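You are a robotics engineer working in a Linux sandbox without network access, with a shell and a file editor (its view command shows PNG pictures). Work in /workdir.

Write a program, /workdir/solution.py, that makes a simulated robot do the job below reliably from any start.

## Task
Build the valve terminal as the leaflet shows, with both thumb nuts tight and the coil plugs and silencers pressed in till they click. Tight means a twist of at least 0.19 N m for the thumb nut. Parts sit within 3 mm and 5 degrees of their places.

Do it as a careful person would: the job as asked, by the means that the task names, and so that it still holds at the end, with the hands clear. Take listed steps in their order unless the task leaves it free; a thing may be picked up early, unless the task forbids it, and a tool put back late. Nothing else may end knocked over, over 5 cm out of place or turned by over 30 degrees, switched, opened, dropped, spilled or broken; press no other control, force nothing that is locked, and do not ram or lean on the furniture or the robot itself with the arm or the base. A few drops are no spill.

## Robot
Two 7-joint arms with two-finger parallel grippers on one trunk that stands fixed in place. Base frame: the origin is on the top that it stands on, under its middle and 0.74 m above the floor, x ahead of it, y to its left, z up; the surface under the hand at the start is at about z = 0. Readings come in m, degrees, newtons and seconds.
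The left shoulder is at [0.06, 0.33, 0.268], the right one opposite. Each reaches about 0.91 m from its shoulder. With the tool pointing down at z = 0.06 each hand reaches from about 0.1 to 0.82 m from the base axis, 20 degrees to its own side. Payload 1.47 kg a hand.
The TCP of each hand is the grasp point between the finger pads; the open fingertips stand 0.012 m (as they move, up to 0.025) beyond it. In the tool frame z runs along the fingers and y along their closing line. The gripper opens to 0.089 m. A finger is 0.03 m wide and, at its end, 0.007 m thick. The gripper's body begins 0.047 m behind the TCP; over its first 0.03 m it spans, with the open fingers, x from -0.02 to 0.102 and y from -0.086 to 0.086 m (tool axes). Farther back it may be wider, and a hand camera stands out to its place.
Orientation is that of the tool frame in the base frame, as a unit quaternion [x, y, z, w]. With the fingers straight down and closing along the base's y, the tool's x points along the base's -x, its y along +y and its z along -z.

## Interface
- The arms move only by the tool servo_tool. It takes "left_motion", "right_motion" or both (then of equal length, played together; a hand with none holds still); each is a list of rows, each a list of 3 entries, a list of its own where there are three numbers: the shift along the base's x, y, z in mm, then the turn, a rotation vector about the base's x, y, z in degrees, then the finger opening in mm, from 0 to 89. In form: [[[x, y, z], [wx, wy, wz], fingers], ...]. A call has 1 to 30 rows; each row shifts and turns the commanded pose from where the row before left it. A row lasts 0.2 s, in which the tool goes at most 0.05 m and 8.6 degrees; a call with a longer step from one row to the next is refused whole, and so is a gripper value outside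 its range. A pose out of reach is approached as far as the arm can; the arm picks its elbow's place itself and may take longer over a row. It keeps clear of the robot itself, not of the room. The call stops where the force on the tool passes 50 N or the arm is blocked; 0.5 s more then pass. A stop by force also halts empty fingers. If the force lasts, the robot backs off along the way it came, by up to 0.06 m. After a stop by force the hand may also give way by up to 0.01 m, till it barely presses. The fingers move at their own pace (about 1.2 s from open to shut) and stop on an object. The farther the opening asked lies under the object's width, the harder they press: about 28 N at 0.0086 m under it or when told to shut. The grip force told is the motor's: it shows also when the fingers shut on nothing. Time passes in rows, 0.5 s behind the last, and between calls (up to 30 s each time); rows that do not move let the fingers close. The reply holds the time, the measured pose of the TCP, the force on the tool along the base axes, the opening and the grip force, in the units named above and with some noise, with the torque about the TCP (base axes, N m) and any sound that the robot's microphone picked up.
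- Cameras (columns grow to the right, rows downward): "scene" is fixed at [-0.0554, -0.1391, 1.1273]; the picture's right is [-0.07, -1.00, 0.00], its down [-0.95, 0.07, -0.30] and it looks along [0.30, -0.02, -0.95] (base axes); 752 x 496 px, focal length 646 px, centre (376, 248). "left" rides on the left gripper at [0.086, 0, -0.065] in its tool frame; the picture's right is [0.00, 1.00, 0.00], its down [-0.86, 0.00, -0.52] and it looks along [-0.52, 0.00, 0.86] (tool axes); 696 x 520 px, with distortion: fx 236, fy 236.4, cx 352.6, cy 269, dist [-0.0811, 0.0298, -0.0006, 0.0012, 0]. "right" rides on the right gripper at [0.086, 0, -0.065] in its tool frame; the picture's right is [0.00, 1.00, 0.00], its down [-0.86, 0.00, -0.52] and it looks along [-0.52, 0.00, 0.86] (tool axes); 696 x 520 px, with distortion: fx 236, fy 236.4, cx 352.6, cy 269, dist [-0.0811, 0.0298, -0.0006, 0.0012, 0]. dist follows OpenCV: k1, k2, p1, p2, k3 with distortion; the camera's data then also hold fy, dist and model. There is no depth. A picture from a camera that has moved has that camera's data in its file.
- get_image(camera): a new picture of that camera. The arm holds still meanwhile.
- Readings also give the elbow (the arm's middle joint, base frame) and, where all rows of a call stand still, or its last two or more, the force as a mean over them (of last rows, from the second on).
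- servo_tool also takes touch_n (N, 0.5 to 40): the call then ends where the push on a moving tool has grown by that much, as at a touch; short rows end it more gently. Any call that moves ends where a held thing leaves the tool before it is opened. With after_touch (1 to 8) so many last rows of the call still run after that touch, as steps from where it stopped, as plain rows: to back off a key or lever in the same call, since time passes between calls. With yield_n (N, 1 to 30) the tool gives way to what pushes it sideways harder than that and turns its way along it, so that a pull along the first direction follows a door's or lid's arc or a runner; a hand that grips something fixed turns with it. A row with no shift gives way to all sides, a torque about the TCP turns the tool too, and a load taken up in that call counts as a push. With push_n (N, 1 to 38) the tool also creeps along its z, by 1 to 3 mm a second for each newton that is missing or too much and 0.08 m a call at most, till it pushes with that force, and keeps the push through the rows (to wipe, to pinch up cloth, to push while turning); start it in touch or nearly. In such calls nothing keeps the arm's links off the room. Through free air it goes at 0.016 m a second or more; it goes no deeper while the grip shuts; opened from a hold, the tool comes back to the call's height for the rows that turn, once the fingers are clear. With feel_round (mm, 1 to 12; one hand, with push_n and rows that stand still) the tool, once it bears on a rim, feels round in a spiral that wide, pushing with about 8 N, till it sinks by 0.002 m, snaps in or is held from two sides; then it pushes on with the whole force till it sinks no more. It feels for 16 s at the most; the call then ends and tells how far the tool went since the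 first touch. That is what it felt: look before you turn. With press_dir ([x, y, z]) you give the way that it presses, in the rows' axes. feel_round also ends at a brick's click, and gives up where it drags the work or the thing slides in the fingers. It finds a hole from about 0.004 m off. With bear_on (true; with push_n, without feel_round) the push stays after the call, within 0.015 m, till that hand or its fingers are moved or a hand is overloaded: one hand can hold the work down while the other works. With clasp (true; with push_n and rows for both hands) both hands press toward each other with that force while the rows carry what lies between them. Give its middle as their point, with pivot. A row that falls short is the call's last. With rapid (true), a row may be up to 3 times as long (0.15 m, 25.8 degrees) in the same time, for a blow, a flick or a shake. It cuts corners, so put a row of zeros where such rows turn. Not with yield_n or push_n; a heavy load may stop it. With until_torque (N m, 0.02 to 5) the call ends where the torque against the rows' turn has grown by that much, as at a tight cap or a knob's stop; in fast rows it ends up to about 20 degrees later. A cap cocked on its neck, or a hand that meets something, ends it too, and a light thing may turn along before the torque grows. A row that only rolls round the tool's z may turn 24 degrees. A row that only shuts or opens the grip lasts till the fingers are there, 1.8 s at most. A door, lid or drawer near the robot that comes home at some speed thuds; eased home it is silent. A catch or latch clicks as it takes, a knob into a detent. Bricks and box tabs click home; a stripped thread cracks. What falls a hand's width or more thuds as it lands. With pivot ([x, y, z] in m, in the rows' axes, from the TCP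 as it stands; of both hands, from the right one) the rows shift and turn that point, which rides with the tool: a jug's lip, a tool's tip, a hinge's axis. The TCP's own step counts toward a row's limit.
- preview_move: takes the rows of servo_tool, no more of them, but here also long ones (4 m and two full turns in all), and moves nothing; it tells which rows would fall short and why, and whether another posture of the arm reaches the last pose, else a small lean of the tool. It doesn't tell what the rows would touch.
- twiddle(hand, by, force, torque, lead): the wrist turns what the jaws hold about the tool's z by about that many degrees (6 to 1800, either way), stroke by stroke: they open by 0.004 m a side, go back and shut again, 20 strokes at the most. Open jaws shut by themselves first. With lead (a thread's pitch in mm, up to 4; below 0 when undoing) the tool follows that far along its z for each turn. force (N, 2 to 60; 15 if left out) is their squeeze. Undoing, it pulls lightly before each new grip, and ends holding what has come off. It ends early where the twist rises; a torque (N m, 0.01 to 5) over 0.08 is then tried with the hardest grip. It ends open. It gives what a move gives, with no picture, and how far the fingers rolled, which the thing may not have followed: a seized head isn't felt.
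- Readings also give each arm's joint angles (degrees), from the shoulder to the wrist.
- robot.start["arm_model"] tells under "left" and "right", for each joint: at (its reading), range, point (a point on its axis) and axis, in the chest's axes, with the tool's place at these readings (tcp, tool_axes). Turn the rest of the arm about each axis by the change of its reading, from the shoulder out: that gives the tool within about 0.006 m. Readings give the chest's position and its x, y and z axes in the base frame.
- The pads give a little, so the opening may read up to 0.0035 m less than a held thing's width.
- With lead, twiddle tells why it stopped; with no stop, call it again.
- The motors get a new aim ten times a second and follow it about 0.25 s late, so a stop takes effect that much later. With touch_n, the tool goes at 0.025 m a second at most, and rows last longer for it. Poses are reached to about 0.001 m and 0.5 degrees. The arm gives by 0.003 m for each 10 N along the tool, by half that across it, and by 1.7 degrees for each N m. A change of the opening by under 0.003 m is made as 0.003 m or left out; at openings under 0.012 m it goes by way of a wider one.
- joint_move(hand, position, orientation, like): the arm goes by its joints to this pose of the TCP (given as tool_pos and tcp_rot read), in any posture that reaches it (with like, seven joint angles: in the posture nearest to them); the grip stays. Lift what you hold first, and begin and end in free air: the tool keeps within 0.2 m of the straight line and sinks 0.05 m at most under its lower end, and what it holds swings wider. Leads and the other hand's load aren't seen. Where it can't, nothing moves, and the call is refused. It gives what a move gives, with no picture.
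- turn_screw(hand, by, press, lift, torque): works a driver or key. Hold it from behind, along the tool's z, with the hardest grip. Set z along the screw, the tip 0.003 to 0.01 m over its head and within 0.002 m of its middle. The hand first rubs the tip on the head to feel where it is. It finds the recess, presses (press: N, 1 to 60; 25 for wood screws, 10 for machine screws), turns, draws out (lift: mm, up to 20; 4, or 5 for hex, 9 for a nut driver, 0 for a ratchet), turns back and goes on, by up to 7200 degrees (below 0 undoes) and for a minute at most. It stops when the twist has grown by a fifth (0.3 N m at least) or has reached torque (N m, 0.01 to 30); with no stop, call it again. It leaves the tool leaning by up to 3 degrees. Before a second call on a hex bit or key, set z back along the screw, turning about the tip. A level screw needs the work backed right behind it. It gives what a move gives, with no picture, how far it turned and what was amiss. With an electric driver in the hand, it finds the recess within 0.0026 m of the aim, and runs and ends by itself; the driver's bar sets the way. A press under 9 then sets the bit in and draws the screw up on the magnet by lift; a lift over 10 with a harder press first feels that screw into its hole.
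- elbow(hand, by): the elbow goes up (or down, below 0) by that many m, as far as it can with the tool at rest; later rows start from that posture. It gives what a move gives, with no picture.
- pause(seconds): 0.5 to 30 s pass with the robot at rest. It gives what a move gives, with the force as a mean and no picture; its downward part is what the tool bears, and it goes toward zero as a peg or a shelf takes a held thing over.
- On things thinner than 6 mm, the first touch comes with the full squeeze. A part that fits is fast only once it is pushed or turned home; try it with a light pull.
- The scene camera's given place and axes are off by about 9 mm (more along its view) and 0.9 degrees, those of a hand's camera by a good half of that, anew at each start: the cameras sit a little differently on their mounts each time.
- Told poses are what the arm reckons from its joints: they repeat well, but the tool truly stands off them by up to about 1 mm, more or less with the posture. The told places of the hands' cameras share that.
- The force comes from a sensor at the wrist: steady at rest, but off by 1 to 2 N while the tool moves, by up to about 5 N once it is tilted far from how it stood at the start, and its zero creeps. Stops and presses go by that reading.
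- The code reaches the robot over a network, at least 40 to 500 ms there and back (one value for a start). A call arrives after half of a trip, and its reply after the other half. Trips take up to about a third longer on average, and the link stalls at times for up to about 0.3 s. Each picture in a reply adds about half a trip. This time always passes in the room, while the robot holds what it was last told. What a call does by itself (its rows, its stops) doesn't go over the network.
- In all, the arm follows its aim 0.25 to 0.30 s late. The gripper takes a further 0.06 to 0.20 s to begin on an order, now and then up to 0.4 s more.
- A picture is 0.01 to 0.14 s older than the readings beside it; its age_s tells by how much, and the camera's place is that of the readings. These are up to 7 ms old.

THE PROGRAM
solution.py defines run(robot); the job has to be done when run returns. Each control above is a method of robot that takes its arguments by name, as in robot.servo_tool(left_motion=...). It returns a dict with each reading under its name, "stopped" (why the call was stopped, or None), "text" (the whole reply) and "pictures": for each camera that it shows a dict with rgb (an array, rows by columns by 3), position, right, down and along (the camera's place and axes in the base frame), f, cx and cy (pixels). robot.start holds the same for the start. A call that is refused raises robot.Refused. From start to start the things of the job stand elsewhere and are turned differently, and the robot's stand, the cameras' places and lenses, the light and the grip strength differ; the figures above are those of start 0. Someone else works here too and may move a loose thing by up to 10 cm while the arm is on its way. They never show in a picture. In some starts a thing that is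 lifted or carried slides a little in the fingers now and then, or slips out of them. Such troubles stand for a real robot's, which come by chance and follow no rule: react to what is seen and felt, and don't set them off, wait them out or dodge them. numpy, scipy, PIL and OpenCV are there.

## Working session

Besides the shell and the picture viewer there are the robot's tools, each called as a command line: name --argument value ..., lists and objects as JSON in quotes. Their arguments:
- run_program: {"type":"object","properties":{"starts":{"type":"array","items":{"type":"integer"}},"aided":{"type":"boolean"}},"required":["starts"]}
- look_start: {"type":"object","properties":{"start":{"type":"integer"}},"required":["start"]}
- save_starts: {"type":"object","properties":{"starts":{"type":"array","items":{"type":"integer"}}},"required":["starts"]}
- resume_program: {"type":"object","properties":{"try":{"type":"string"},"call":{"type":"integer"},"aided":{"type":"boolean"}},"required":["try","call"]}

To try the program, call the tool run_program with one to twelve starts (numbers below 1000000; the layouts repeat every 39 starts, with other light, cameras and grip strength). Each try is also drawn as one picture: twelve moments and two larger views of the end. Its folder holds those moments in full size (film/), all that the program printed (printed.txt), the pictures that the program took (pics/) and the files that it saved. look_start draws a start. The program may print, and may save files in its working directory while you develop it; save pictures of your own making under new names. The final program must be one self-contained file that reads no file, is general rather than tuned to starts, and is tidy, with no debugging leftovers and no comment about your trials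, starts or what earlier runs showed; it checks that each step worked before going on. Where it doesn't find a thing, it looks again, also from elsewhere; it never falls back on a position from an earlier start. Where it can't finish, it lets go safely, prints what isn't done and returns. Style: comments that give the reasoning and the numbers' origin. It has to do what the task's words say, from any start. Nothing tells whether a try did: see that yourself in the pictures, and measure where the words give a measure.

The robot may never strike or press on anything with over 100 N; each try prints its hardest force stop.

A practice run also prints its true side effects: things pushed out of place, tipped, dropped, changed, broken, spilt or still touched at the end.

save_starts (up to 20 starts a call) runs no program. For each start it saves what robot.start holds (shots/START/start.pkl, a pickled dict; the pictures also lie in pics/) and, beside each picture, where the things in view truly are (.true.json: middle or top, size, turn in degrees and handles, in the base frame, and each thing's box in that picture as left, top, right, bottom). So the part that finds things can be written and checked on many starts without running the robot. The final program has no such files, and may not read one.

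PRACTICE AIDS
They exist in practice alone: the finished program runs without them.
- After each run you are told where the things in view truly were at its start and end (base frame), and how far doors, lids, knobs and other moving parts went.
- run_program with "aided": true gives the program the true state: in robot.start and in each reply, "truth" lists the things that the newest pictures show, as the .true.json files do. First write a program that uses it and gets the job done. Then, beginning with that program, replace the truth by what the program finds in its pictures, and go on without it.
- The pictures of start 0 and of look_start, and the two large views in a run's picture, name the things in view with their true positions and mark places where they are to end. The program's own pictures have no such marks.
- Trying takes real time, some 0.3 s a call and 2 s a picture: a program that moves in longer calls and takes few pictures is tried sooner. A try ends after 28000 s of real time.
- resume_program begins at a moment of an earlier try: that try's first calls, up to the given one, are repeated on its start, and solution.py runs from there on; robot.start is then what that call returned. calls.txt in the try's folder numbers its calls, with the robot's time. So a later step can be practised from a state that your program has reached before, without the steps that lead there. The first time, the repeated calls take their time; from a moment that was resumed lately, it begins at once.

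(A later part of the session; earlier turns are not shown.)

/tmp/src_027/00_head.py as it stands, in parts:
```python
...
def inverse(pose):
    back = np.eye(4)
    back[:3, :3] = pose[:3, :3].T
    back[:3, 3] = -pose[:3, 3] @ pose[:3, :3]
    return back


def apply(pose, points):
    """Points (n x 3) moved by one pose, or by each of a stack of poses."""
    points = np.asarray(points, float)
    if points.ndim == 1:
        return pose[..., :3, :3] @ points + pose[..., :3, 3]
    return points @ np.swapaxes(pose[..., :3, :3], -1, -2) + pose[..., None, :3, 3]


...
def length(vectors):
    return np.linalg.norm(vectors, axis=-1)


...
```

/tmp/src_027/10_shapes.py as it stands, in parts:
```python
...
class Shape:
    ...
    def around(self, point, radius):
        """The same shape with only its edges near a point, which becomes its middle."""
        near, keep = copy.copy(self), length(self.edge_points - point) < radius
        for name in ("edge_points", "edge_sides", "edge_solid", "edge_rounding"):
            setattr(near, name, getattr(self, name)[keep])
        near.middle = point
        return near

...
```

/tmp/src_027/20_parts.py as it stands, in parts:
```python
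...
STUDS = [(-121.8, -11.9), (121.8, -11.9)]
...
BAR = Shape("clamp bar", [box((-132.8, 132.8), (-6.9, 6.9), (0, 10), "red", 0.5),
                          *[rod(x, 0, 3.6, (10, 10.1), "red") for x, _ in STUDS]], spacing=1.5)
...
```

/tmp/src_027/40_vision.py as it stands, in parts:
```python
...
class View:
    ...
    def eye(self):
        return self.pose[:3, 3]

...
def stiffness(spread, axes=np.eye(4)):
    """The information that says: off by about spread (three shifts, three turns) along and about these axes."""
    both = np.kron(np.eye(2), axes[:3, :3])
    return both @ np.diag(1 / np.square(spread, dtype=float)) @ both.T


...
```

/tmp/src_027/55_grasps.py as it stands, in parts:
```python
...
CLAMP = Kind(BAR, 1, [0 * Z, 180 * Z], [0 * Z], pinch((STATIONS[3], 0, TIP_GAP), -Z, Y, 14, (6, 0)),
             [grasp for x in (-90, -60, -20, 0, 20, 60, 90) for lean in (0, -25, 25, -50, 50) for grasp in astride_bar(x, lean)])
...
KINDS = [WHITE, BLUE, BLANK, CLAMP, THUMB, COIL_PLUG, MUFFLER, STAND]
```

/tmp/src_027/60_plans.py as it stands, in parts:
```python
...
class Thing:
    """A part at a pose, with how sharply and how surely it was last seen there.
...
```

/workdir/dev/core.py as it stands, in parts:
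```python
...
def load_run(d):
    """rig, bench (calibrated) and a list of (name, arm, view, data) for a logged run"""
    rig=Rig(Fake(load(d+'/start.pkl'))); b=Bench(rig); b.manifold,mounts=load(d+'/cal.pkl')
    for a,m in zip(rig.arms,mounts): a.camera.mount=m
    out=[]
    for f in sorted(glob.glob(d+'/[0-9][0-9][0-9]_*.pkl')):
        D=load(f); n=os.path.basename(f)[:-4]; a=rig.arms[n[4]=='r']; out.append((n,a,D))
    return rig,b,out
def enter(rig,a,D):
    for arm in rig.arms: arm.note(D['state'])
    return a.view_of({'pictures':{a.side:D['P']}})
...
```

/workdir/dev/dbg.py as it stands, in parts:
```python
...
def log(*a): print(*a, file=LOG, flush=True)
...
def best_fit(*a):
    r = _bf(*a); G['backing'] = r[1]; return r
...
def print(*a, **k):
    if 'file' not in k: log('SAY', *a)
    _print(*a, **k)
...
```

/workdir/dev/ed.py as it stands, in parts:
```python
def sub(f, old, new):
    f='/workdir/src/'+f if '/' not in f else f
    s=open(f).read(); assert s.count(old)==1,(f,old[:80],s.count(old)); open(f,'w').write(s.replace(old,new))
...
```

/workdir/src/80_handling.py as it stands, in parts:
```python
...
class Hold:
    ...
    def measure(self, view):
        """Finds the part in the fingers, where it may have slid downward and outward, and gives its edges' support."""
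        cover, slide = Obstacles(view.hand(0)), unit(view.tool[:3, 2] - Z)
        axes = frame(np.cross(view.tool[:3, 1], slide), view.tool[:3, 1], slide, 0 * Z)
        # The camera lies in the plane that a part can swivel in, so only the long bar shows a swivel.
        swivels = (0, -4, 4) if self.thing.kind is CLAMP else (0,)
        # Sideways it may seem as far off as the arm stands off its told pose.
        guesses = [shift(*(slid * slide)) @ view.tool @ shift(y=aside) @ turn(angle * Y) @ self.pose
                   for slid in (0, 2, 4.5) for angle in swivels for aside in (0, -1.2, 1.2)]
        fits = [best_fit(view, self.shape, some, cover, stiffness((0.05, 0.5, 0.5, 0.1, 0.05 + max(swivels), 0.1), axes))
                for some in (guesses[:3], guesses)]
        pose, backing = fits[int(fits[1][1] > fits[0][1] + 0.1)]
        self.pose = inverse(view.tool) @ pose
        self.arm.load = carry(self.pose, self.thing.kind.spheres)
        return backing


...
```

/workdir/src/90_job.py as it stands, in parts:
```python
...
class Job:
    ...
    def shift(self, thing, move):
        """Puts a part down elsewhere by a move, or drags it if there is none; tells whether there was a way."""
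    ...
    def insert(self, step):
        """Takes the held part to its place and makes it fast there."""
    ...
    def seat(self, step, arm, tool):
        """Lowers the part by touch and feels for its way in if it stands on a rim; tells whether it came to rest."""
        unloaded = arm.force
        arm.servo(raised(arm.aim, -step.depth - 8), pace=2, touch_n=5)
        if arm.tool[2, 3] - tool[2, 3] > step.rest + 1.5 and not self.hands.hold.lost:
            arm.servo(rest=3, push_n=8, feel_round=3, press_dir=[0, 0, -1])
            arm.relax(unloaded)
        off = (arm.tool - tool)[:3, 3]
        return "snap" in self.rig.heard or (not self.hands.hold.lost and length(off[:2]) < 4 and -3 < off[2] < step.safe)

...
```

View /workdir/v/out.png

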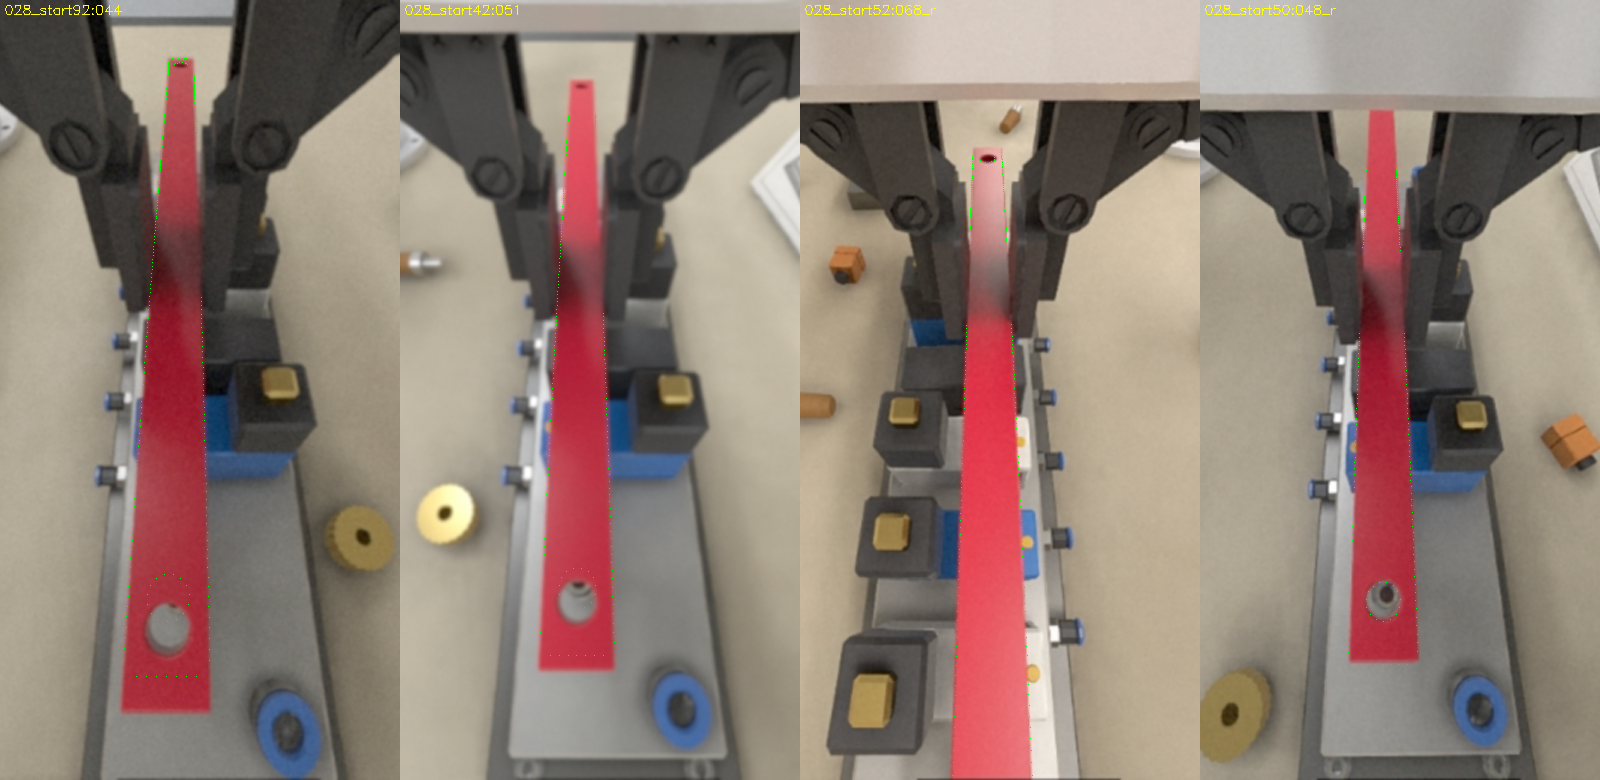

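```bash
cd /workdir && cp src/80_handling.py /tmp/old80.py && python - <<'E'
import sys; sys.path.insert(0,'dev')
from ed import *
sub('80_handling.py','''        self.pose = inverse(view.tool) @ pose
''','''        if self.thing.kind is CLAMP:  # how far along it the fingers are shows only at the hole and the end under the camera
            hole = min((np.array([x, 0, 10]) for x, _ in STUDS), key=lambda hole: length(apply(pose, hole) - view.eye))
            guesses = [pose @ shift(along) for along in (0, -3, 3, -6, 6)]
            pose, _ = best_fit(view, BAR.around(hole, 14), guesses, cover, stiffness((2, 0.3, 0.01, 0.01, 0.01, 0.01), pose))
        self.pose = inverse(view.tool) @ pose
''')
sub('90_job.py','length(off[:2]) < 4 and','length(off[:2]) < 7 and')
E
cat > dev/t65.py <<'E'
from core import *
import re
KK={k.name:k for k in KINDS}
g=dict(globals()); exec(open('/tmp/old80.py').read(),g); Old=g['Hold']
for run in sys.argv[1:]:
    d='runs/'+run; L=open(d+'/log.txt').read(); rig,b,out=load_run(d); prev=None
    names=re.findall(r'PIC (\d+_.) by (?:aim|set_down)',L)
    for n,a,D in out:
        if n not in names or int(n[:3])-1==prev or D['hold'][0]!='clamp bar': continue
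        prev=int(n[:3]); v=enter(rig,a,D); res=[]
        tr=[1000*np.array(u['centre']) for u in D['truth'] if 'bar' in u['name']]
        for C in Old,Hold:
            h=C.__new__(C); h.thing=Thing(KK[D['hold'][0]],np.eye(4)); h.shape=h.thing.kind.shape; h.arm=a; h.pose=D['hold'][1]
            bk=h.measure(v); P=v.tool@h.pose
            res.append(((tr[0]-apply(P,h.shape.middle))@P[:3,:3]).round(1) if tr else None)
        print(run[-2:],n,'eye x %.0f'%apply(inverse(P),v.eye)[0],*res,flush=True)
E
OMP_NUM_THREADS=1 python dev/t65.py $(cd runs; ls -d 027_* 028_*)
```

```text
Traceback (most recent call last):
  File "/workdir/dev/t65.py", line 9, in <module>
    if n not in names or int(n[:3])-1==prev or D['hold'][0]!='clamp bar': continue
                                               ~~~~~~~~~^^^
TypeError: 'NoneType' object is not subscriptable
```

```bash
cd /workdir; wc -l src/*.py; cat src/50_motion.py
```

```text
    91 src/00_head.py
   200 src/10_shapes.py
    61 src/20_parts.py
   144 src/30_robot.py
   150 src/40_vision.py
   133 src/45_evidence.py
   257 src/50_motion.py
   108 src/55_grasps.py
   226 src/60_plans.py
    84 src/65_manifold.py
   155 src/68_reading.py
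   264 src/70_lookout.py
   186 src/80_handling.py
   333 src/90_job.py
  2392 total
# ---------------------------------------------------------------- moving an arm

FLOOR = 70.0  # hands travel above the tallest loose part (59), since parts may have been moved unseen
HOP = np.array([40, 30, 40, 35, 50, 45, 100])  # the longest joint move, joint by joint: a short one needs no detour
STRAIGHT_WRIST = 16.0  # bent less than this, a tool pose hardly tells one posture from another
PARKING = np.array([-80.0, -25, 0, 112, 0, 93, 0])  # folded and swung out to its own side, the hand 400 high
MARGIN = 10.0  # kept from all that is known while travelling
SWEEP = np.array([1, 1, 0.8, 0.8, 0.5, 0.5, 0.25])  # how much room each joint sweeps, against the first
Posture = namedtuple("Posture", "joints cost")


class Space:
    """The room that one arm has while the other stands still."""

    def __init__(self, arm, other, others_joints, solids):
        self.chain = arm.chain
        body = [(np.eye(4), solid) for solid in TRUNK + other.chain.column + other.solids(others_joints)]
        column = [(np.eye(4), solid) for solid in arm.chain.column]
        self.room, self.column, self.body = Obstacles(solids + body), Obstacles(column), Obstacles(body + column)

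    def for_hand(self, tools, spheres, floor=0.0):
        """The clearance of spheres that ride on the tool, for a stack of its poses."""
        placed = carry(tools, spheres)
        height = (placed[..., 2] - placed[..., 3]).min(-1) - floor
        return np.minimum(np.minimum(self.room.clearance(placed), self.column.clearance(placed)), height)

    def for_links(self, joints):
        """The clearance of the arm itself, also from its own hand, for a stack of postures."""
        links, hand = self.chain.arm_spheres(joints), carry(self.chain.tool_poses(joints), HAND_HULL)
        own = length(links[:, :5, None, :3] - hand[:, None, :, :3]) - links[:, :5, None, 3] - hand[:, None, :, 3]
        return np.min([self.room.clearance(links), self.column.clearance(links[:, 5:]) + 35, own.min((1, 2)),
                       (links[..., 2] - links[..., 3]).min(-1) - FLOOR / 2], 0)

    def for_travel(self, joints, spheres):
        return np.minimum(self.for_hand(self.chain.tool_poses(joints), spheres, FLOOR - MARGIN), self.for_links(joints))

    def way_up(self, tool, hand, load):
        """The nearest pose in free air that a straight move from this one gets to: plumb if it can, else slanting."""
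        slants = [Z + 0.8 * turn(angle * Z)[:3, 0] for angle in range(0, 360, 45)]
        for way in [Z] + sorted(slants, key=lambda slant: slant @ tool[:3, 2]):
            tools = np.array([shift(*(rise * way)) @ tool for rise in range(0, 130, 5)])
            both = np.vstack([hand, load])
            passable = np.minimum.accumulate(self.for_hand(tools, hand if way is Z else both)) > 0.4
            free = passable & (self.for_hand(tools, both, FLOOR - MARGIN) > MARGIN + 2)
            if free.any():
                return tools[free.argmax()]
        return None

    def route(self, start, goal, spheres, barred, leeway):
        """Postures to pass by straight joint moves, or None: a tree of such moves grows from either end till the two meet.

        The tool strays no farther than the leeway from the box that its two ends span.
        """
        ends = np.array([start, goal])
        tight, places = self.for_travel(ends, spheres) - 1.5, self.chain.tool_poses(ends)[:, :3, 3]

        def near(postures):
            return (np.abs(self.chain.tool_poses(postures)[:, :3, 3] - places.mean(0)) < np.ptp(places, axis=0) / 2 + leeway).all(1)

        def advance(here, there):
            """The posture to which a straight move gets: there itself, or one well short of what is in the way."""
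            line = np.linspace(here, there, int(np.abs(there - here).max() / 2.5) + 2)
            margins = (tight + 0.1 * length(line[:, None] - ends)).min(1).clip(None, MARGIN)  # an end may be nearer to something
            free = (self.for_travel(line, spheres) > margins) & near(line) & (length(line[:, None] - barred) > 12).all(1)
            return there if free.all() else line[max(free.argmin() - 4, 0)]

        def grow(tree, target):
            """Adds a node, which is the way to it from the root, as near to the target as a move from the nearest one gets."""
            way = min(tree, key=lambda way: length((way[-1] - target) * SWEEP))
            tree.append(way + [advance(way[-1], target)])
            return tree[-1][-1]

        outward, homeward = [[start]], [[goal]]
        detours = (posture for postures in self._detours(ends, spheres) for posture in postures[near(postures)])
        for target, (first, second) in zip(itertools.chain([goal], detours), itertools.cycle([(outward, homeward), (homeward, outward)])):
            reached = grow(first, target)
            if grow(second, reached) is reached:
                break
        else:
            return None
        path = outward[-1] + homeward[-1][-2::-1]
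        for _ in range(2):  # corners are cut from the start on, then from the goal back
            stops = [stop for a, b in zip(path, path[1:]) for stop in (a, (a + b) / 2)] + path[-1:]
            path = stops[:1]
            while len(stops) > 1:
                ahead = next((k for k in range(len(stops) - 1, 1, -1) if advance(stops[0], stops[k]) is stops[k]), 1)
                stops = stops[ahead:]
                path.insert(0, stops[0])
        return path[1:]

    def _detours(self, ends, spheres):
        """Stacks of free postures to head for: over the tool's straight line, then upright ones, then scattered round these."""
        chain, chance = self.chain, np.random.default_rng(0)
        tools, shares, boldness = chain.tool_poses(ends), chance.random((150, 1)), np.linspace(0.1, 1, 150)[:, None]
        between = ends[0] + shares * (ends[1] - ends[0]) + boldness * chance.normal(0, 25, (150, 7))
        targets = chain.tool_poses(between)
        targets[:, :3, 3] = tools[0, :3, 3] + shares * (tools[1] - tools[0])[:3, 3] + 50 * Z + boldness * chance.normal(0, 60, (150, 3))
        upright = [[swing, shoulder, 0, elbow, 0, 180 - shoulder - elbow, roll] for swing in range(-175, 176, 25)
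                   for shoulder, elbow in ((-45, 140), (-35, 130), (-35, 105), (-15, 112), (-10, 85), (10, 95))
                   for roll in np.linspace(*ends[:, 6], 3)]
        plain = np.vstack([chain.solve(raised(tools, height), ends, 12)[0] for height in (50, 110, 200)] + [upright])
        plain = plain[np.argsort(length((plain[:, None] - ends) * SWEEP).sum(1))]
        scattered = np.where(chance.random((900, 1)) < 0.5, chance.choice(ends, 900), chance.choice(plain, 900))
        for postures in chain.solve(targets, between, 6)[0], plain[:60], scattered + chance.normal(0, 30, scattered.shape):
            # With the elbow folded or the shoulder bent further than this, the robot fears for itself.
            postures = postures[(chain.slack(postures) > 3) & (postures[:, 5] > STRAIGHT_WRIST)
                                & (postures[:, 3] < 160) & (np.abs(postures[:, 1]) < 70)]
            yield postures[self.for_travel(postures, spheres) > MARGIN + 8] if len(postures) else postures


class Arm:
    """One arm with its gripper and camera: what it last reported, and its plain moves."""

    def __init__(self, rig, side):
        self.rig, self.side, self.readings = rig, side, {}
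        start = rig.robot.start
        self.chain = Chain(start["arm_model"][side], frame(*start["chest axes"], 1000 * np.array(start["chest position"])))
        self.note(start)
        self.camera = Camera(start["pictures"][side], self.tool)
        self.aim, self.asked = self.tool, WIDEST  # rows go on from what was commanded, not from what was reached
        self.load = np.zeros((0, 4))
        self.parking = PARKING

    def note(self, reply):
        """Takes in a reply's readings; a picture's reply has none."""
        self.readings.update(reply)
        joints, position, quaternion, self.force, self.torque, width = (
            np.array(self.readings[f"{self.side}_{name}"], float)
            for name in ("joint angles", "tool_pos", "tcp_rot", "ft_force", "wrist_torque", "grip_width"))
        self.joints, self.opening, self.tool = joints, 1000 * float(width), shift(*(1000 * position))
        self.tool[:3, :3] = Rotation.from_quat(quaternion).as_matrix()

    @property
    def parked(self):
        return np.abs(self.joints - self.parking).max() < 15

    def solids(self, joints):
        """Rods round the arm and its hand in a posture, with the 40 mm that the robot keeps between its arms."""
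        hand = carry(self.chain.tool_poses(joints[None])[0], HAND_HULL)
        spheres = np.vstack([self.chain.arm_spheres(joints[None])[0], hand]) + (0, 0, 0, 40)
        x, y, z = self.chain.shoulder
        return [rod(x, y, 133, (z - 75, z + 75))] + [rod(x, y, r, (z - 0.8 * r, z + 0.8 * r)) for x, y, z, r in spheres]

    def choose_parking(self, space):
        """Swings the folded arm, in thought, from where it is towards its parking for as long as the room allows."""
        postures = np.linspace(np.r_[self.joints[0], PARKING[1:]], PARKING, 20)
        room = np.minimum.accumulate(space.for_travel(postures, hand_spheres(WIDEST)).clip(None, 25))
        self.parking = postures[room >= room[0]][-1]

    def view_of(self, reply):
        return View(self.camera, reply["pictures"][self.side], self.opening)

    def look(self):
        return self.view_of(self.rig.call("get_image", camera=self.side))

    def servo(self, goal=None, pace=25.0, rest=0, **options):
        """Moves the tool in a straight line by rows of pace mm, then rests for some rows; tells why it stopped early."""
        goal = self.aim if goal is None else goal
        step = difference(self.aim, goal)
        count = int(np.ceil(max(length(step[:3]) / pace, length(step[3:]) / 6, not rest)))
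        rows = [[(step[:3] / count).tolist(), (step[3:] / count).tolist(), self.asked] for _ in range(count)]
        rows += [[[0, 0, 0], [0, 0, 0], self.asked]] * rest
        for first in range(0, len(rows), 30):
            stopped = self.rig.call("servo_tool", **{self.side + "_motion": rows[first:first + 30]}, **options)["stopped"]
            if stopped:
                break
        miss = difference(self.tool, goal)
        fell_short = length(miss[:3]) > 12 or length(miss[3:]) > 4
        if stopped and "touch_n" in options:  # the commanded pose stays on the rows' line
            self.aim = moved(goal, -step * np.clip(miss[:3] @ step[:3] / max(step[:3] @ step[:3], 1e-9), 0, 1))
        else:
            self.aim = self.tool if stopped or fell_short or "push_n" in options else goal
        return stopped or ("out of reach" if fell_short and "push_n" not in options else None)

    def relax(self, unloaded):
        """Gives way to what pushes on the tool, so that nothing springs when the fingers open."""
        for _ in range(2):  # the arm gives by 0.15 mm a newton across the tool, and by twice that along it
            push, along = self.force - unloaded, self.tool[:3, 2]
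            self.servo(shift(*(0.15 * (push + (push @ along) * along))) @ self.aim, rest=2)
        self.aim = self.tool

    def go(self, goal, **options):
        """A straight move on which nothing is to be met."""
        if stopped := self.servo(goal, **options):
            raise Setback(f"the hand did not get through ({stopped.split(';')[0]})")

    def grip(self, opening):
        self.asked = float(np.clip(opening, 0, WIDEST))
        self.servo()

    def travel(self, joints, space):
        """Goes to a posture by joint moves; a move that the robot refuses is planned round.

        A load stays low and near the straight way if it can, so that it does not fall far should it slip.
        """
        spheres, barred = np.vstack([hand_spheres(self.opening), self.load]), np.zeros((0, 7))
        for _ in range(4):
            start, leeways = self.joints, (70, 150, np.inf) if len(self.load) else (np.inf,)
            vias = next(filter(None, (space.route(start, joints, spheres, barred, leeway) for leeway in leeways)), None)
            if not vias:
                raise Setback("no free way for the arm")
            try:
                for via in vias:
                    for hop in np.linspace(start, via, int(np.ceil((np.abs(via - start) / HOP).max())) + 1)[1:]:
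                        if not self._jump(hop):
                            raise Setback("the arm was stopped on its way")
                    start = via
                return
            except self.rig.robot.Refused:
                barred = np.vstack([barred, (hop + self.joints) / 2])
        raise Setback("the robot refuses the way")

    def _jump(self, joints):
        goal = self.chain.tool_poses(joints[None])[0]
        reply = self.rig.call("joint_move", hand=self.side, position=(goal[:3, 3] / 1000).tolist(), like=joints.tolist(),
                              orientation=Rotation.from_matrix(goal[:3, :3]).as_quat().tolist())
        self.aim = self.tool if reply["stopped"] else goal
        return not reply["stopped"]

    def reach(self, targets, space):
        """The easiest posture from which the tool passes through the targets, or None."""
        joints = self.chain.postures(targets[0])
        first, cost = joints, np.zeros(len(joints))
        for target in targets:
            if len(joints):
                joints, arrived = self.chain.solve(target, joints, 8)
                room, spare = space.for_links(joints), self.chain.slack(joints)
                # The servo moves the elbow a little on its own, so postures with room to spare are better.
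                cramp = np.maximum(0, [30 - spare, 35 - room, 30 - joints[:, 5], joints[:, 3] - 165, np.abs(joints[:, 1]) - 70]).sum(0)
                cost = cost + cramp / len(targets)
                good = arrived & (spare > 8) & (room > MARGIN) & (joints[:, 5] > STRAIGHT_WRIST)
                first, joints, cost = first[good], joints[good], cost[good]
        if not len(joints):
            return None
        # The servo favours an upright elbow; a wrist that is rolled far takes a wide swing to get to.
        cost = cost + 0.25 * np.abs(self.chain.elbow_lean(first)) + 0.01 * length(first - self.joints)
        cost = cost + 0.1 * np.maximum(0, np.abs(first[:, [2, 4]]) - 60).sum(1)
        return Posture(first[cost.argmin()], cost.min())


class Rig:
    """The robot with both arms."""

    def __init__(self, robot):
        self.robot = robot
        self.arms = [Arm(self, "left"), Arm(self, "right")]
        self.heard = ""

    def call(self, control, **arguments):
        reply = getattr(self.robot, control)(**arguments)
        for arm in self.arms:
            arm.note(reply)
        self.heard += str(reply.get("heard") or "")
        return reply

    def other(self, arm):
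        return self.arms[arm is self.arms[0]]
```

```bash
cd /workdir; cat src/80_handling.py
```

```text
# ---------------------------------------------------------------- picking up and putting down

class Hold:
    """A part between an arm's fingers, with its pose in the tool's frame."""

    def __init__(self, thing, move):
        self.thing, self.move, self.arm, self.shape = thing, move, move.arm, thing.kind.shape
        # Closing, the fingers centre the part and square it up; along their faces it stays as it lay.
        to_middle = shift(*self.shape.middle)
        planned = inverse(move.grasp.tool) @ to_middle
        step = difference(planned, inverse(self.arm.tool) @ thing.pose @ to_middle) * (1, 0, 1, 0, 1, 0)
        self.pose = moved(planned, step) @ inverse(to_middle)

    @property
    def lost(self):
        return self.arm.opening < self.move.grasp.width - 4.5  # the pads give by up to 3.5

    def measure(self, view):
        """Finds the part in the fingers, where it may have slid downward and outward, and gives its edges' support."""
        cover, slide = Obstacles(view.hand(0)), unit(view.tool[:3, 2] - Z)
        axes = frame(np.cross(view.tool[:3, 1], slide), view.tool[:3, 1], slide, 0 * Z)
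        # The camera lies in the plane that a part can swivel in, so only the long bar shows a swivel.
        swivels = (0, -4, 4) if self.thing.kind is CLAMP else (0,)
        # Sideways it may seem as far off as the arm stands off its told pose.
        guesses = [shift(*(slid * slide)) @ view.tool @ shift(y=aside) @ turn(angle * Y) @ self.pose
                   for slid in (0, 2, 4.5) for angle in swivels for aside in (0, -1.2, 1.2)]
        fits = [best_fit(view, self.shape, some, cover, stiffness((0.05, 0.5, 0.5, 0.1, 0.05 + max(swivels), 0.1), axes))
                for some in (guesses[:3], guesses)]
        pose, backing = fits[int(fits[1][1] > fits[0][1] + 0.1)]
        if self.thing.kind is CLAMP:  # how far along it the fingers are shows only at the hole and the end under the camera
            hole = min((np.array([x, 0, 10]) for x, _ in STUDS), key=lambda hole: length(apply(pose, hole) - view.eye))
            guesses = [pose @ shift(along) for along in (0, -3, 3, -6, 6)]
            pose, _ = best_fit(view, BAR.around(hole, 14), guesses, cover, stiffness((2, 0.3, 0.01, 0.01, 0.01, 0.01), pose))
        self.pose = inverse(view.tool) @ pose
        self.arm.load = carry(self.pose, self.thing.kind.spheres)
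        return backing


class Hands:
    """Takes parts from the table and puts them back on it."""

    def __init__(self, lookout):
        self.lookout, self.bench = lookout, lookout.bench
        self.hold = None

    def look_again(self, arm, thing):
        """Finds a part anew in this arm's picture, and gives it as it now lies; it has to be about where it was."""
        view = arm.look()
        if thing.studied and self.lookout.confirm(view, thing):
            return thing
        thing.sharpness = 0
        self.lookout.observe(view)
        near = [other for other in self.bench.loose(thing.kind) if length(other.middle - thing.middle) < 20]
        if not near:
            raise Setback(f"the {thing.kind.name} is no longer there")
        return min(near, key=lambda other: length(other.middle - thing.middle))

    def approach(self, arm, access, tool):
        """Takes an empty hand over a pose of the tool."""
        with self.bench.barring(arm, tool):
            self.bench.send(arm, access.joints, access.opening)

    def pick(self, thing, move):
        """Takes a part and lifts it into free air."""
        bench, arm, kind, grasp = self.bench, move.arm, thing.kind, move.grasp
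        self.approach(arm, move.pick, move.pick.pose @ grasp.tool)
        thing = self.look_again(arm, thing)
        pose = kind.twin_near(thing.pose, move.pick.pose)
        access = bench.access(arm, bench.space(arm, thing), kind, grasp, pose[None], PICK_GAPS)
        if access is None or thing.gap_to(move.pick.pose)[1] > 20:
            raise Setback(f"the {kind.name} lies otherwise than it seemed")
        move, tool = move._replace(pick=access), pose @ grasp.tool
        if access.opening != move.pick.opening or abs(arm.asked - access.opening) > 0.5:
            arm.grip(access.opening)
        thing.sharpness, thing.unsure = 0, True  # should this fail, the part is to be read anew and studied
        with bench.barring(arm, tool):
            arm.go(access.hover)
            arm.go(raised(tool, LIFT), touch_n=8)
            arm.go(tool, pace=5, touch_n=8, rest=1)

        # Someone may have moved it meanwhile; if not, this closest look tells best how it will sit in the fingers.
        thing.pose = pose
        if not self.lookout.confirm(arm.look(), thing):
            raise Setback(f"the {kind.name} is not between the fingers")
        arm.grip(0)
        if abs(arm.opening - grasp.width + 1.5) > 3:
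            arm.grip(access.opening)
            raise Setback(f"the fingers did not close on the {kind.name} as they should")
        bench.things.remove(thing)
        self.hold = Hold(thing, move)
        arm.load = carry(self.hold.pose, kind.spheres)
        arm.go(raised(tool, LIFT), pace=12)
        arm.go(access.hover, pace=15)

    def carry_to(self, access):
        hold = self.hold
        try:
            self.bench.send(hold.arm, access.joints)
        except Setback:
            if not hold.lost:
                self.bench.barred.append((hold.arm.side, access.pose @ hold.move.grasp.tool))
            raise

    def let_go(self, opening):
        """Opens the fingers, and gives the part as it stays behind."""
        hold, self.hold = self.hold, None
        thing, hold.arm.load = Thing(hold.thing.kind, hold.arm.tool @ hold.pose), hold.arm.load[:0]
        self.bench.things.append(thing)
        hold.arm.grip(opening)
        return thing

    def set_down(self, access):
        """Puts the held part on the table, by touch."""
        hold, arm = self.hold, self.hold.arm
        self.carry_to(access)
        hold.measure(arm.look())
        # However the part sits in the fingers now, the hand keeps its planned tilt and only stops higher or lower.
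        tool = access.pose @ hold.move.grasp.tool
        planned, held = (apply(pose, hold.shape.edge_points)[:, 2].min() for pose in (access.pose, tool @ hold.pose))
        tool = raised(tool, max(planned - held, -1))
        arm.go(raised(tool, LIFT), touch_n=8)
        if not arm.servo(raised(tool, 6), pace=5, touch_n=5):  # a part that has swivelled far touches sooner
            arm.servo(raised(tool, -3), pace=1.5, touch_n=3)
        if hold.lost:
            raise Setback(f"the {hold.thing.kind.name} slipped")
        thing = self.let_go(access.opening)
        if (flat := laid_flat(thing.kind, thing.pose)) is not None:  # let go, it settles
            thing.pose = flat
        self.lookout.upset.add(thing.kind)
        self.withdraw(arm)
        self.lookout.observe(arm.look())

    def drag(self, thing, drag):
        """Slides a part over the table, pressing on it with the shut fingertips, whose pads grip better than the table does."""
        arm, was = drag.arm, thing.middle
        self.approach(arm, drag.access, drag.access.pose)
        thing = self.look_again(arm, thing)
        if length(thing.middle - was) > 4:
            raise Setback(f"the {thing.kind.name} lies otherwise than it seemed")
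        tool = shift(*(thing.middle - was)) @ drag.access.pose
        with self.bench.barring(arm, tool):
            arm.go(raised(tool, LIFT), touch_n=8)
            arm.go(raised(tool, 5), pace=5, touch_n=8)
        push, stretches = max(1, arm.force[2] + 5), round(length(drag.way) / 10)
        arm.servo(raised(tool, -8), pace=1.5, touch_n=3)
        level = arm.tool[2, 3]
        arm.servo(rest=2, push_n=push, press_dir=[0, 0, -1])
        for _ in range(stretches):
            stopped = arm.servo(shift(*drag.way / stretches) @ arm.aim, pace=3, touch_n=15, push_n=push, press_dir=[0, 0, -1])
            if stopped or abs(arm.tool[2, 3] - level) > 4:  # the part tumbles, or the fingertips have left it
                break
        thing.pose, thing.sharpness = shift(*((arm.tool - tool)[:3, 3] * (1, 1, 0))) @ thing.pose, 0
        self.lookout.upset.add(thing.kind)
        self.withdraw(arm)
        self.lookout.observe(arm.look())

    def withdraw(self, arm):
        """Takes a hand up into free air."""
        space, hand = self.bench.space(arm), hand_spheres(arm.opening)
        if space.for_hand(arm.tool[None], np.vstack([hand, arm.load]), FLOOR - MARGIN)[0] <= MARGIN:
            above = raised(arm.aim, LIFT)
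            hover = space.way_up(above, hand, arm.load)
            arm.servo(above, pace=12)
            arm.servo(raised(above, 70) if hover is None else hover)

    def recover(self):
        """After a setback: puts down what is still held, frees the hands, and looks at where it happened."""
        hold = self.hold
        if hold and not hold.lost:
            self.withdraw(hold.arm)
            for access in self.bench.lodgings(hold.thing, hold.move):
                with contextlib.suppress(Setback):
                    self.set_down(access)
                if not self.hold or hold.lost:
                    break
                self.withdraw(hold.arm)
            else:  # no way anywhere: down to whatever lies below, so that nothing falls
                hold.arm.servo(raised(hold.arm.aim, -hold.arm.aim[2, 3]), pace=3, touch_n=4)
                self.let_go(hold.arm.opening + 6).unsure = True
        if self.hold:
            self.lookout.miss(hold.thing.kind, np.minimum(hold.arm.tool[:3, 3], (np.inf, np.inf, 60)))
            self.hold, hold.arm.load = None, hold.arm.load[:0]
        for arm in self.bench.rig.arms:
            if not arm.parked:
                self.withdraw(arm)
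                self.lookout.observe(arm.look())
```

```bash
cd /workdir; cat src/60_plans.py; cat dev/t65.py
```

```text
# ---------------------------------------------------------------- planning a part's way

# How an arm gets at a part: the part's pose as the grasp takes it, the opening of the fingers,
# the tool's pose in free air from which it comes down, and the arm's posture up there.
Access = namedtuple("Access", "pose opening hover joints cost")
Move = namedtuple("Move", "arm grasp pick place fits")
Drag = namedtuple("Drag", "arm access way cost")


class Thing:
    """A part at a pose, with how sharply and how surely it was last seen there.

    One picture tells the pose of a part that lies flat on the table. One that may have fallen is unsure
    till it has been studied from several sides, which counts as sharper than any one picture.
    """

    def __init__(self, kind, pose):
        self.kind, self.pose = kind, pose
        self.fitted, self.height = False, 0.0  # whether it is on its place, and how high over its seat
        self.sharpness, self.trust, self.inspected, self.unsure = 0.0, 0.0, False, False

    @property
    def studied(self):
        return self.sharpness == np.inf

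    def gap_to(self, pose):
        """How far the part's middle is shifted (mm), and the part turned (degrees), from a pose or one that looks like it."""
        to_middle = shift(*self.kind.shape.middle)
        step = difference(pose @ to_middle, self.kind.twin_near(self.pose, pose) @ to_middle)
        return length(step[:3]), length(step[3:])

    @property
    def middle(self):
        return apply(self.pose, self.kind.shape.middle)

    @property
    def solids(self):
        return [(self.pose, solid) for solid in self.kind.shape.solids]


class Bench:
    """What is known to stand on the table, and the ways to move a part among it."""

    def __init__(self, rig):
        self.rig, self.things = rig, []
        self.manifold = None
        self.fixtures = []  # posed solids besides the manifold: the leaflet, the wall and the side tables
        self.body = [(np.eye(4), solid) for solid in TRUNK + [solid for arm in rig.arms for solid in arm.chain.column]]
        self.barred = []  # arms with tool poses that turned out not to work

    def solids(self, without=None):
        posed = self.fixtures + [solid for thing in self.things if thing is not without for solid in thing.solids]
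        return posed + [(self.manifold, solid) for solid in MANIFOLD.solids if self.manifold is not None]

    def loose(self, kind):
        return [thing for thing in self.things if thing.kind is kind and not thing.fitted]

    def missing(self, kind):
        return sum(thing.kind is kind for thing in self.things) < kind.count

    def space(self, arm, without=None, parked=False, extra=()):
        other = self.rig.other(arm)
        return Space(arm, other, other.parking if parked else other.joints, self.solids(without) + list(extra))

    def send(self, arm, joints, opening=None):
        """Takes an arm to a posture, with the other one out of its way."""
        other = self.rig.other(arm)
        if not other.parked:
            other.travel(other.parking, self.space(other))
        if opening is not None and abs(opening - arm.asked) > 0.5:
            arm.grip(opening)
        arm.travel(joints, self.space(arm))

    @contextlib.contextmanager
    def barring(self, arm, tool):
        """After a setback in this block, the arm is not sent to this pose of the tool again."""
        try:
            yield
        except Setback:
            self.barred.append((arm.side, tool))
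            raise

    def access(self, arm, space, kind, grasp, poses, gaps, tries=3):
        """The cheapest way for an arm to get a grasp on to a part in one of some poses, or None.

        The gaps are what the fingers may stand open on each side of the part, the wider ones preferred.
        """
        tools, options = poses @ grasp.tool, []
        usable = space.for_hand(tools, hand_spheres(grasp.width)) > 0.4
        for side, tool in self.barred:
            usable &= (side != arm.side) | (length(difference(np.broadcast_to(tool, tools.shape), tools)) > 20)
        rows = np.flatnonzero(usable)
        for gap in gaps:
            if len(rows):
                spheres = hand_spheres(grasp.width + 2 * gap)
                way = np.array([raised(tools[rows], height) for height in (0, 6, 14, LIFT)])
                room = space.for_hand(way, spheres, -np.inf).min(0)
                cost = 2 * (gaps[0] - gap) + 3 * np.maximum(0, 7 - room)
                cost += np.maximum(0, 22 - space.body.clearance(carry(way, spheres)).min(0))
                options += [(c, row, grasp.width + 2 * gap) for c, row, r in zip(cost, rows, room) if r > 0.4]
                rows = rows[room < 7]
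        # Worth trying first are the poses that lean the hand towards its shoulder and keep its roll joint free.
        outward = unit((tools[:, :3, 3] - arm.chain.shoulder) * (1, 1, 0))
        awkward = -10 * (outward * tools[:, :3, 2]).sum(1) + 20 * np.maximum(0, -(outward * tools[:, :3, 0]).sum(1) - 0.75)
        load, found = carry(inverse(grasp.tool), kind.spheres), []
        for cost, row, opening in sorted(options, key=lambda option: option[0] + awkward[option[1]])[:tries]:
            above = raised(tools[row], LIFT)
            hover = space.way_up(above, hand_spheres(opening), load)
            if posture := hover is not None and arm.reach([hover, above, tools[row]], space):
                found.append(Access(poses[row], opening, hover, posture.joints, cost + posture.cost))
        return min(found, key=lambda access: access.cost, default=None)

    def plan(self, thing, goal, put_downs=(0, 1, 2, 3)):
        """The first move of a part's way to its goal, on which it is put down as seldom as may be, of the numbers given."""
        kind = thing.kind
        spaces = {arm: self.space(arm, thing, parked=True) for arm in self.rig.arms}
        # A part's way leads from stop to stop: "here", "goal", or a rest on an open spot of the table.
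        stops = self.stops(thing)
        poses = {"here": thing.pose, "goal": goal, **stops}

        @functools.cache
        def access(arm, index, stop):
            gaps = RELEASE_GAPS if stop == "goal" else PICK_GAPS
            return self.access(arm, spaces[arm], kind, kind.grasps[index], poses[stop] @ kind.twins, gaps)

        def move(arm, index, start, end):
            if access(arm, index, start) and access(arm, index, end):
                return Move(arm, kind.grasps[index], access(arm, index, start), access(arm, index, end), end == "goal")
            return None

        @functools.cache
        def onward(start, count, limit):
            """The first move of a way with so many put-downs, on which nothing but the first pick is more awkward than the limit."""
            if not count:
                moves = [move(arm, index, start, "goal") for arm in spaces for index in range(len(kind.fitting))]
                return min((each for each in moves if each and move_cost(each) < limit), key=move_cost, default=None)
            useful = kind.holds & (kind.turns_needed < count)[:, None]
            picks = [(kind.grasps[index].cost + pick.cost, arm, index) for arm in spaces for index in np.flatnonzero(useful.any(0))
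                     if (pick := access(arm, index, start)) and (start == "here" or pick.cost < limit / 2)]
            for _, arm, index in sorted(picks, key=lambda pick: pick[0])[:4]:
                for end in stops:
                    first = useful[end[0], index] and move(arm, index, start, end)
                    if first and first.place.cost + swing(first) < limit / 2 and onward(end, count - 1, limit):
                        return first
            return None

        direct = onward("here", 0, np.inf) if 0 in put_downs else None
        if direct:
            staged = move_cost(direct) > AWKWARD and 1 in put_downs and onward("here", 1, AWKWARD)
            return staged if staged and move_cost(staged) + AWKWARD / 2 < move_cost(direct) else direct
        ways = (onward("here", count, limit) for count in put_downs if count for limit in (AWKWARD, 2 * AWKWARD))
        return next(filter(None, ways), None)

    def plan_drag(self, thing):
        """For a part that no grasp gets at, a way to slide it into the open with the shut fingertips on its top; or None."""
        half, own = thing.kind.shape.bounds.half, Obstacles(thing.solids)
        over = thing.middle + 100 * Z + np.outer((0, -0.4, 0.4), thing.pose[:3, half.argmax()] * half.max())
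        tops = [eye - (depth - 1) * Z for eye in over if np.isfinite(depth := own.cast(eye, -Z[None])[0][0])]
        ways = np.array([far * spoke(angle) for far in (20, 40, 70) for angle in steps_along(np.pi, 0.4)])
        slides = np.array([[shift(*(share * way)) for share in np.linspace(0, 1, 9)] for way in ways])
        # A part lies in the open when the fingers have 30 mm round it and the hand, 95 mm higher up, has 120.
        posed, spheres = self.solids(thing) + self.body, carry(slides @ thing.pose, thing.kind.spheres)
        room = Obstacles(posed).clearance(spheres, 30)
        openness = 2 * room + Obstacles(posed + [(self.manifold, SKYLINE)]).clearance(spheres + (0, 0, 95, 0), 120)
        gain = (room >= np.minimum(room[:, :1] - 0.3, 4)).all(1) * (openness[:, -1] - openness[:, 0] - 0.1 * length(ways))
        drags = []
        for lean, arm in itertools.product((0, 25, 45), self.rig.arms):
            space = self.space(arm, parked=True)
            tools = np.array([shift(*top) @ touch for top in tops for touch in touches(lean)])
            access = self.access(arm, space, thing.kind, Grasp(np.eye(4), 0, 0), tools, (0,), tries=16)
            for k in np.argsort(-gain)[:12] if access else ():
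                path = slides[k] @ access.pose
                passable = gain[k] > 3 and self.space(arm, thing, parked=True).for_hand(path, hand_spheres(0)).min() > 0.4
                if passable and arm.reach([access.hover, access.pose, path[-1]], space):
                    # Flat on the part, the fingertips hold it far better than with an edge.
                    drags.append(Drag(arm, access, ways[k], access.cost + 0.6 * lean - 0.5 * gain[k]))
                    break
        return min(drags, key=lambda drag: drag.cost, default=None)

    def hemmed_in(self, thing, later):
        """Whether a hand would have no easy way to a part if these posed solids stood there as well."""
        kind, spaces = thing.kind, [(arm, self.space(arm, thing, parked=True, extra=later)) for arm in self.rig.arms]
        ways = (self.access(arm, space, kind, grasp, thing.pose @ kind.twins, PICK_GAPS) for grasp in kind.grasps for arm, space in spaces)
        return not any(access and access.cost < AWKWARD / 2 for access in ways)

    def lodgings(self, thing, move):
        """A few ways to put down a held part that cannot go where it was to: on open spots, lastly where it was taken from."""
        space, stops = self.space(move.arm, parked=True), self.stops(thing)
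        ways = (self.access(move.arm, space, thing.kind, move.grasp, stops[stop] @ thing.kind.twins, PICK_GAPS)
                for stop in sorted(stops, key=lambda stop: thing.kind.turns_needed[stop[0]]))
        return itertools.chain(itertools.islice((way for way in ways if way and way.cost < AWKWARD / 2), 2), [move.pick])

    def stops(self, thing):
        """A part's poses on open spots of the table, by its rest, the spot and its heading."""
        return {(order, tuple(spot), yaw): shift(*spot) @ turn((heading(self.manifold) + yaw) * Z) @ rest
                for spot in self.free_spots(thing) for yaw in (0, 180, 45, 225, 90, 270, 135, 315)
                for order, rest in enumerate(thing.kind.rests)}

    def free_spots(self, thing, count=5):
        """Open places on the table to put a part down, at an easy reach and not far from where it is."""
        grid = apply(self.manifold, np.array(list(itertools.product(range(-440, 441, 20), range(-260, 121, 20), [0]))))
        radius = length(thing.kind.shape.bounds.half[:2])
        probes = np.column_stack([grid + 10 * Z, np.full(len(grid), radius)])[:, None]
        room = Obstacles(self.solids(thing) + self.body).clearance(probes, 90)
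        reaches = np.array([length((grid - arm.chain.shoulder)[:, :2]) for arm in self.rig.arms])
        cost = 0.1 * length(grid - thing.middle) - room + 0.4 * np.maximum(0, np.abs(reaches - 480) - 110).sum(0)
        cost[(room < 15) | (length(grid - thing.middle) < 30)] = np.inf
        spots = []
        while len(spots) < count and np.isfinite(cost.min()):
            spots.append(grid[cost.argmin()])
            cost[length(grid - spots[-1]) < 90] = np.inf
        return spots


def swing(move):
    """The cost of the change of posture in a move; a large one cannot be made with the hand kept low."""
    return np.interp(length(move.pick.joints - move.place.joints), (0, 140, 400), (0, 3, 45))


def move_cost(move):
    return move.grasp.cost + move.pick.cost + move.place.cost + swing(move)


AWKWARD = 56.0  # a move that costs more is cramped enough to prefer putting the part down on the way
LIFT = 25.0  # the last stretch down to a part, and the first one up, is always plumb
PICK_GAPS, RELEASE_GAPS = (10, 6, 3.5), (3, 2)
from core import *
import re
KK={k.name:k for k in KINDS}
g=dict(globals()); exec(open('/tmp/old80.py').read(),g); Old=g['Hold']
for run in sys.argv[1:]:
    d='runs/'+run; L=open(d+'/log.txt').read(); rig,b,out=load_run(d); prev=None
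    names=re.findall(r'PIC (\d+_.) by (?:aim|set_down)',L)
    for n,a,D in out:
        if n not in names or int(n[:3])-1==prev or D['hold'][0]!='clamp bar': continue
        prev=int(n[:3]); v=enter(rig,a,D); res=[]
        tr=[1000*np.array(u['centre']) for u in D['truth'] if 'bar' in u['name']]
        for C in Old,Hold:
            h=C.__new__(C); h.thing=Thing(KK[D['hold'][0]],np.eye(4)); h.shape=h.thing.kind.shape; h.arm=a; h.pose=D['hold'][1]
            bk=h.measure(v); P=v.tool@h.pose
            res.append(((tr[0]-apply(P,h.shape.middle))@P[:3,:3]).round(1) if tr else None)
        print(run[-2:],n,'eye x %.0f'%apply(inverse(P),v.eye)[0],*res,flush=True)
```

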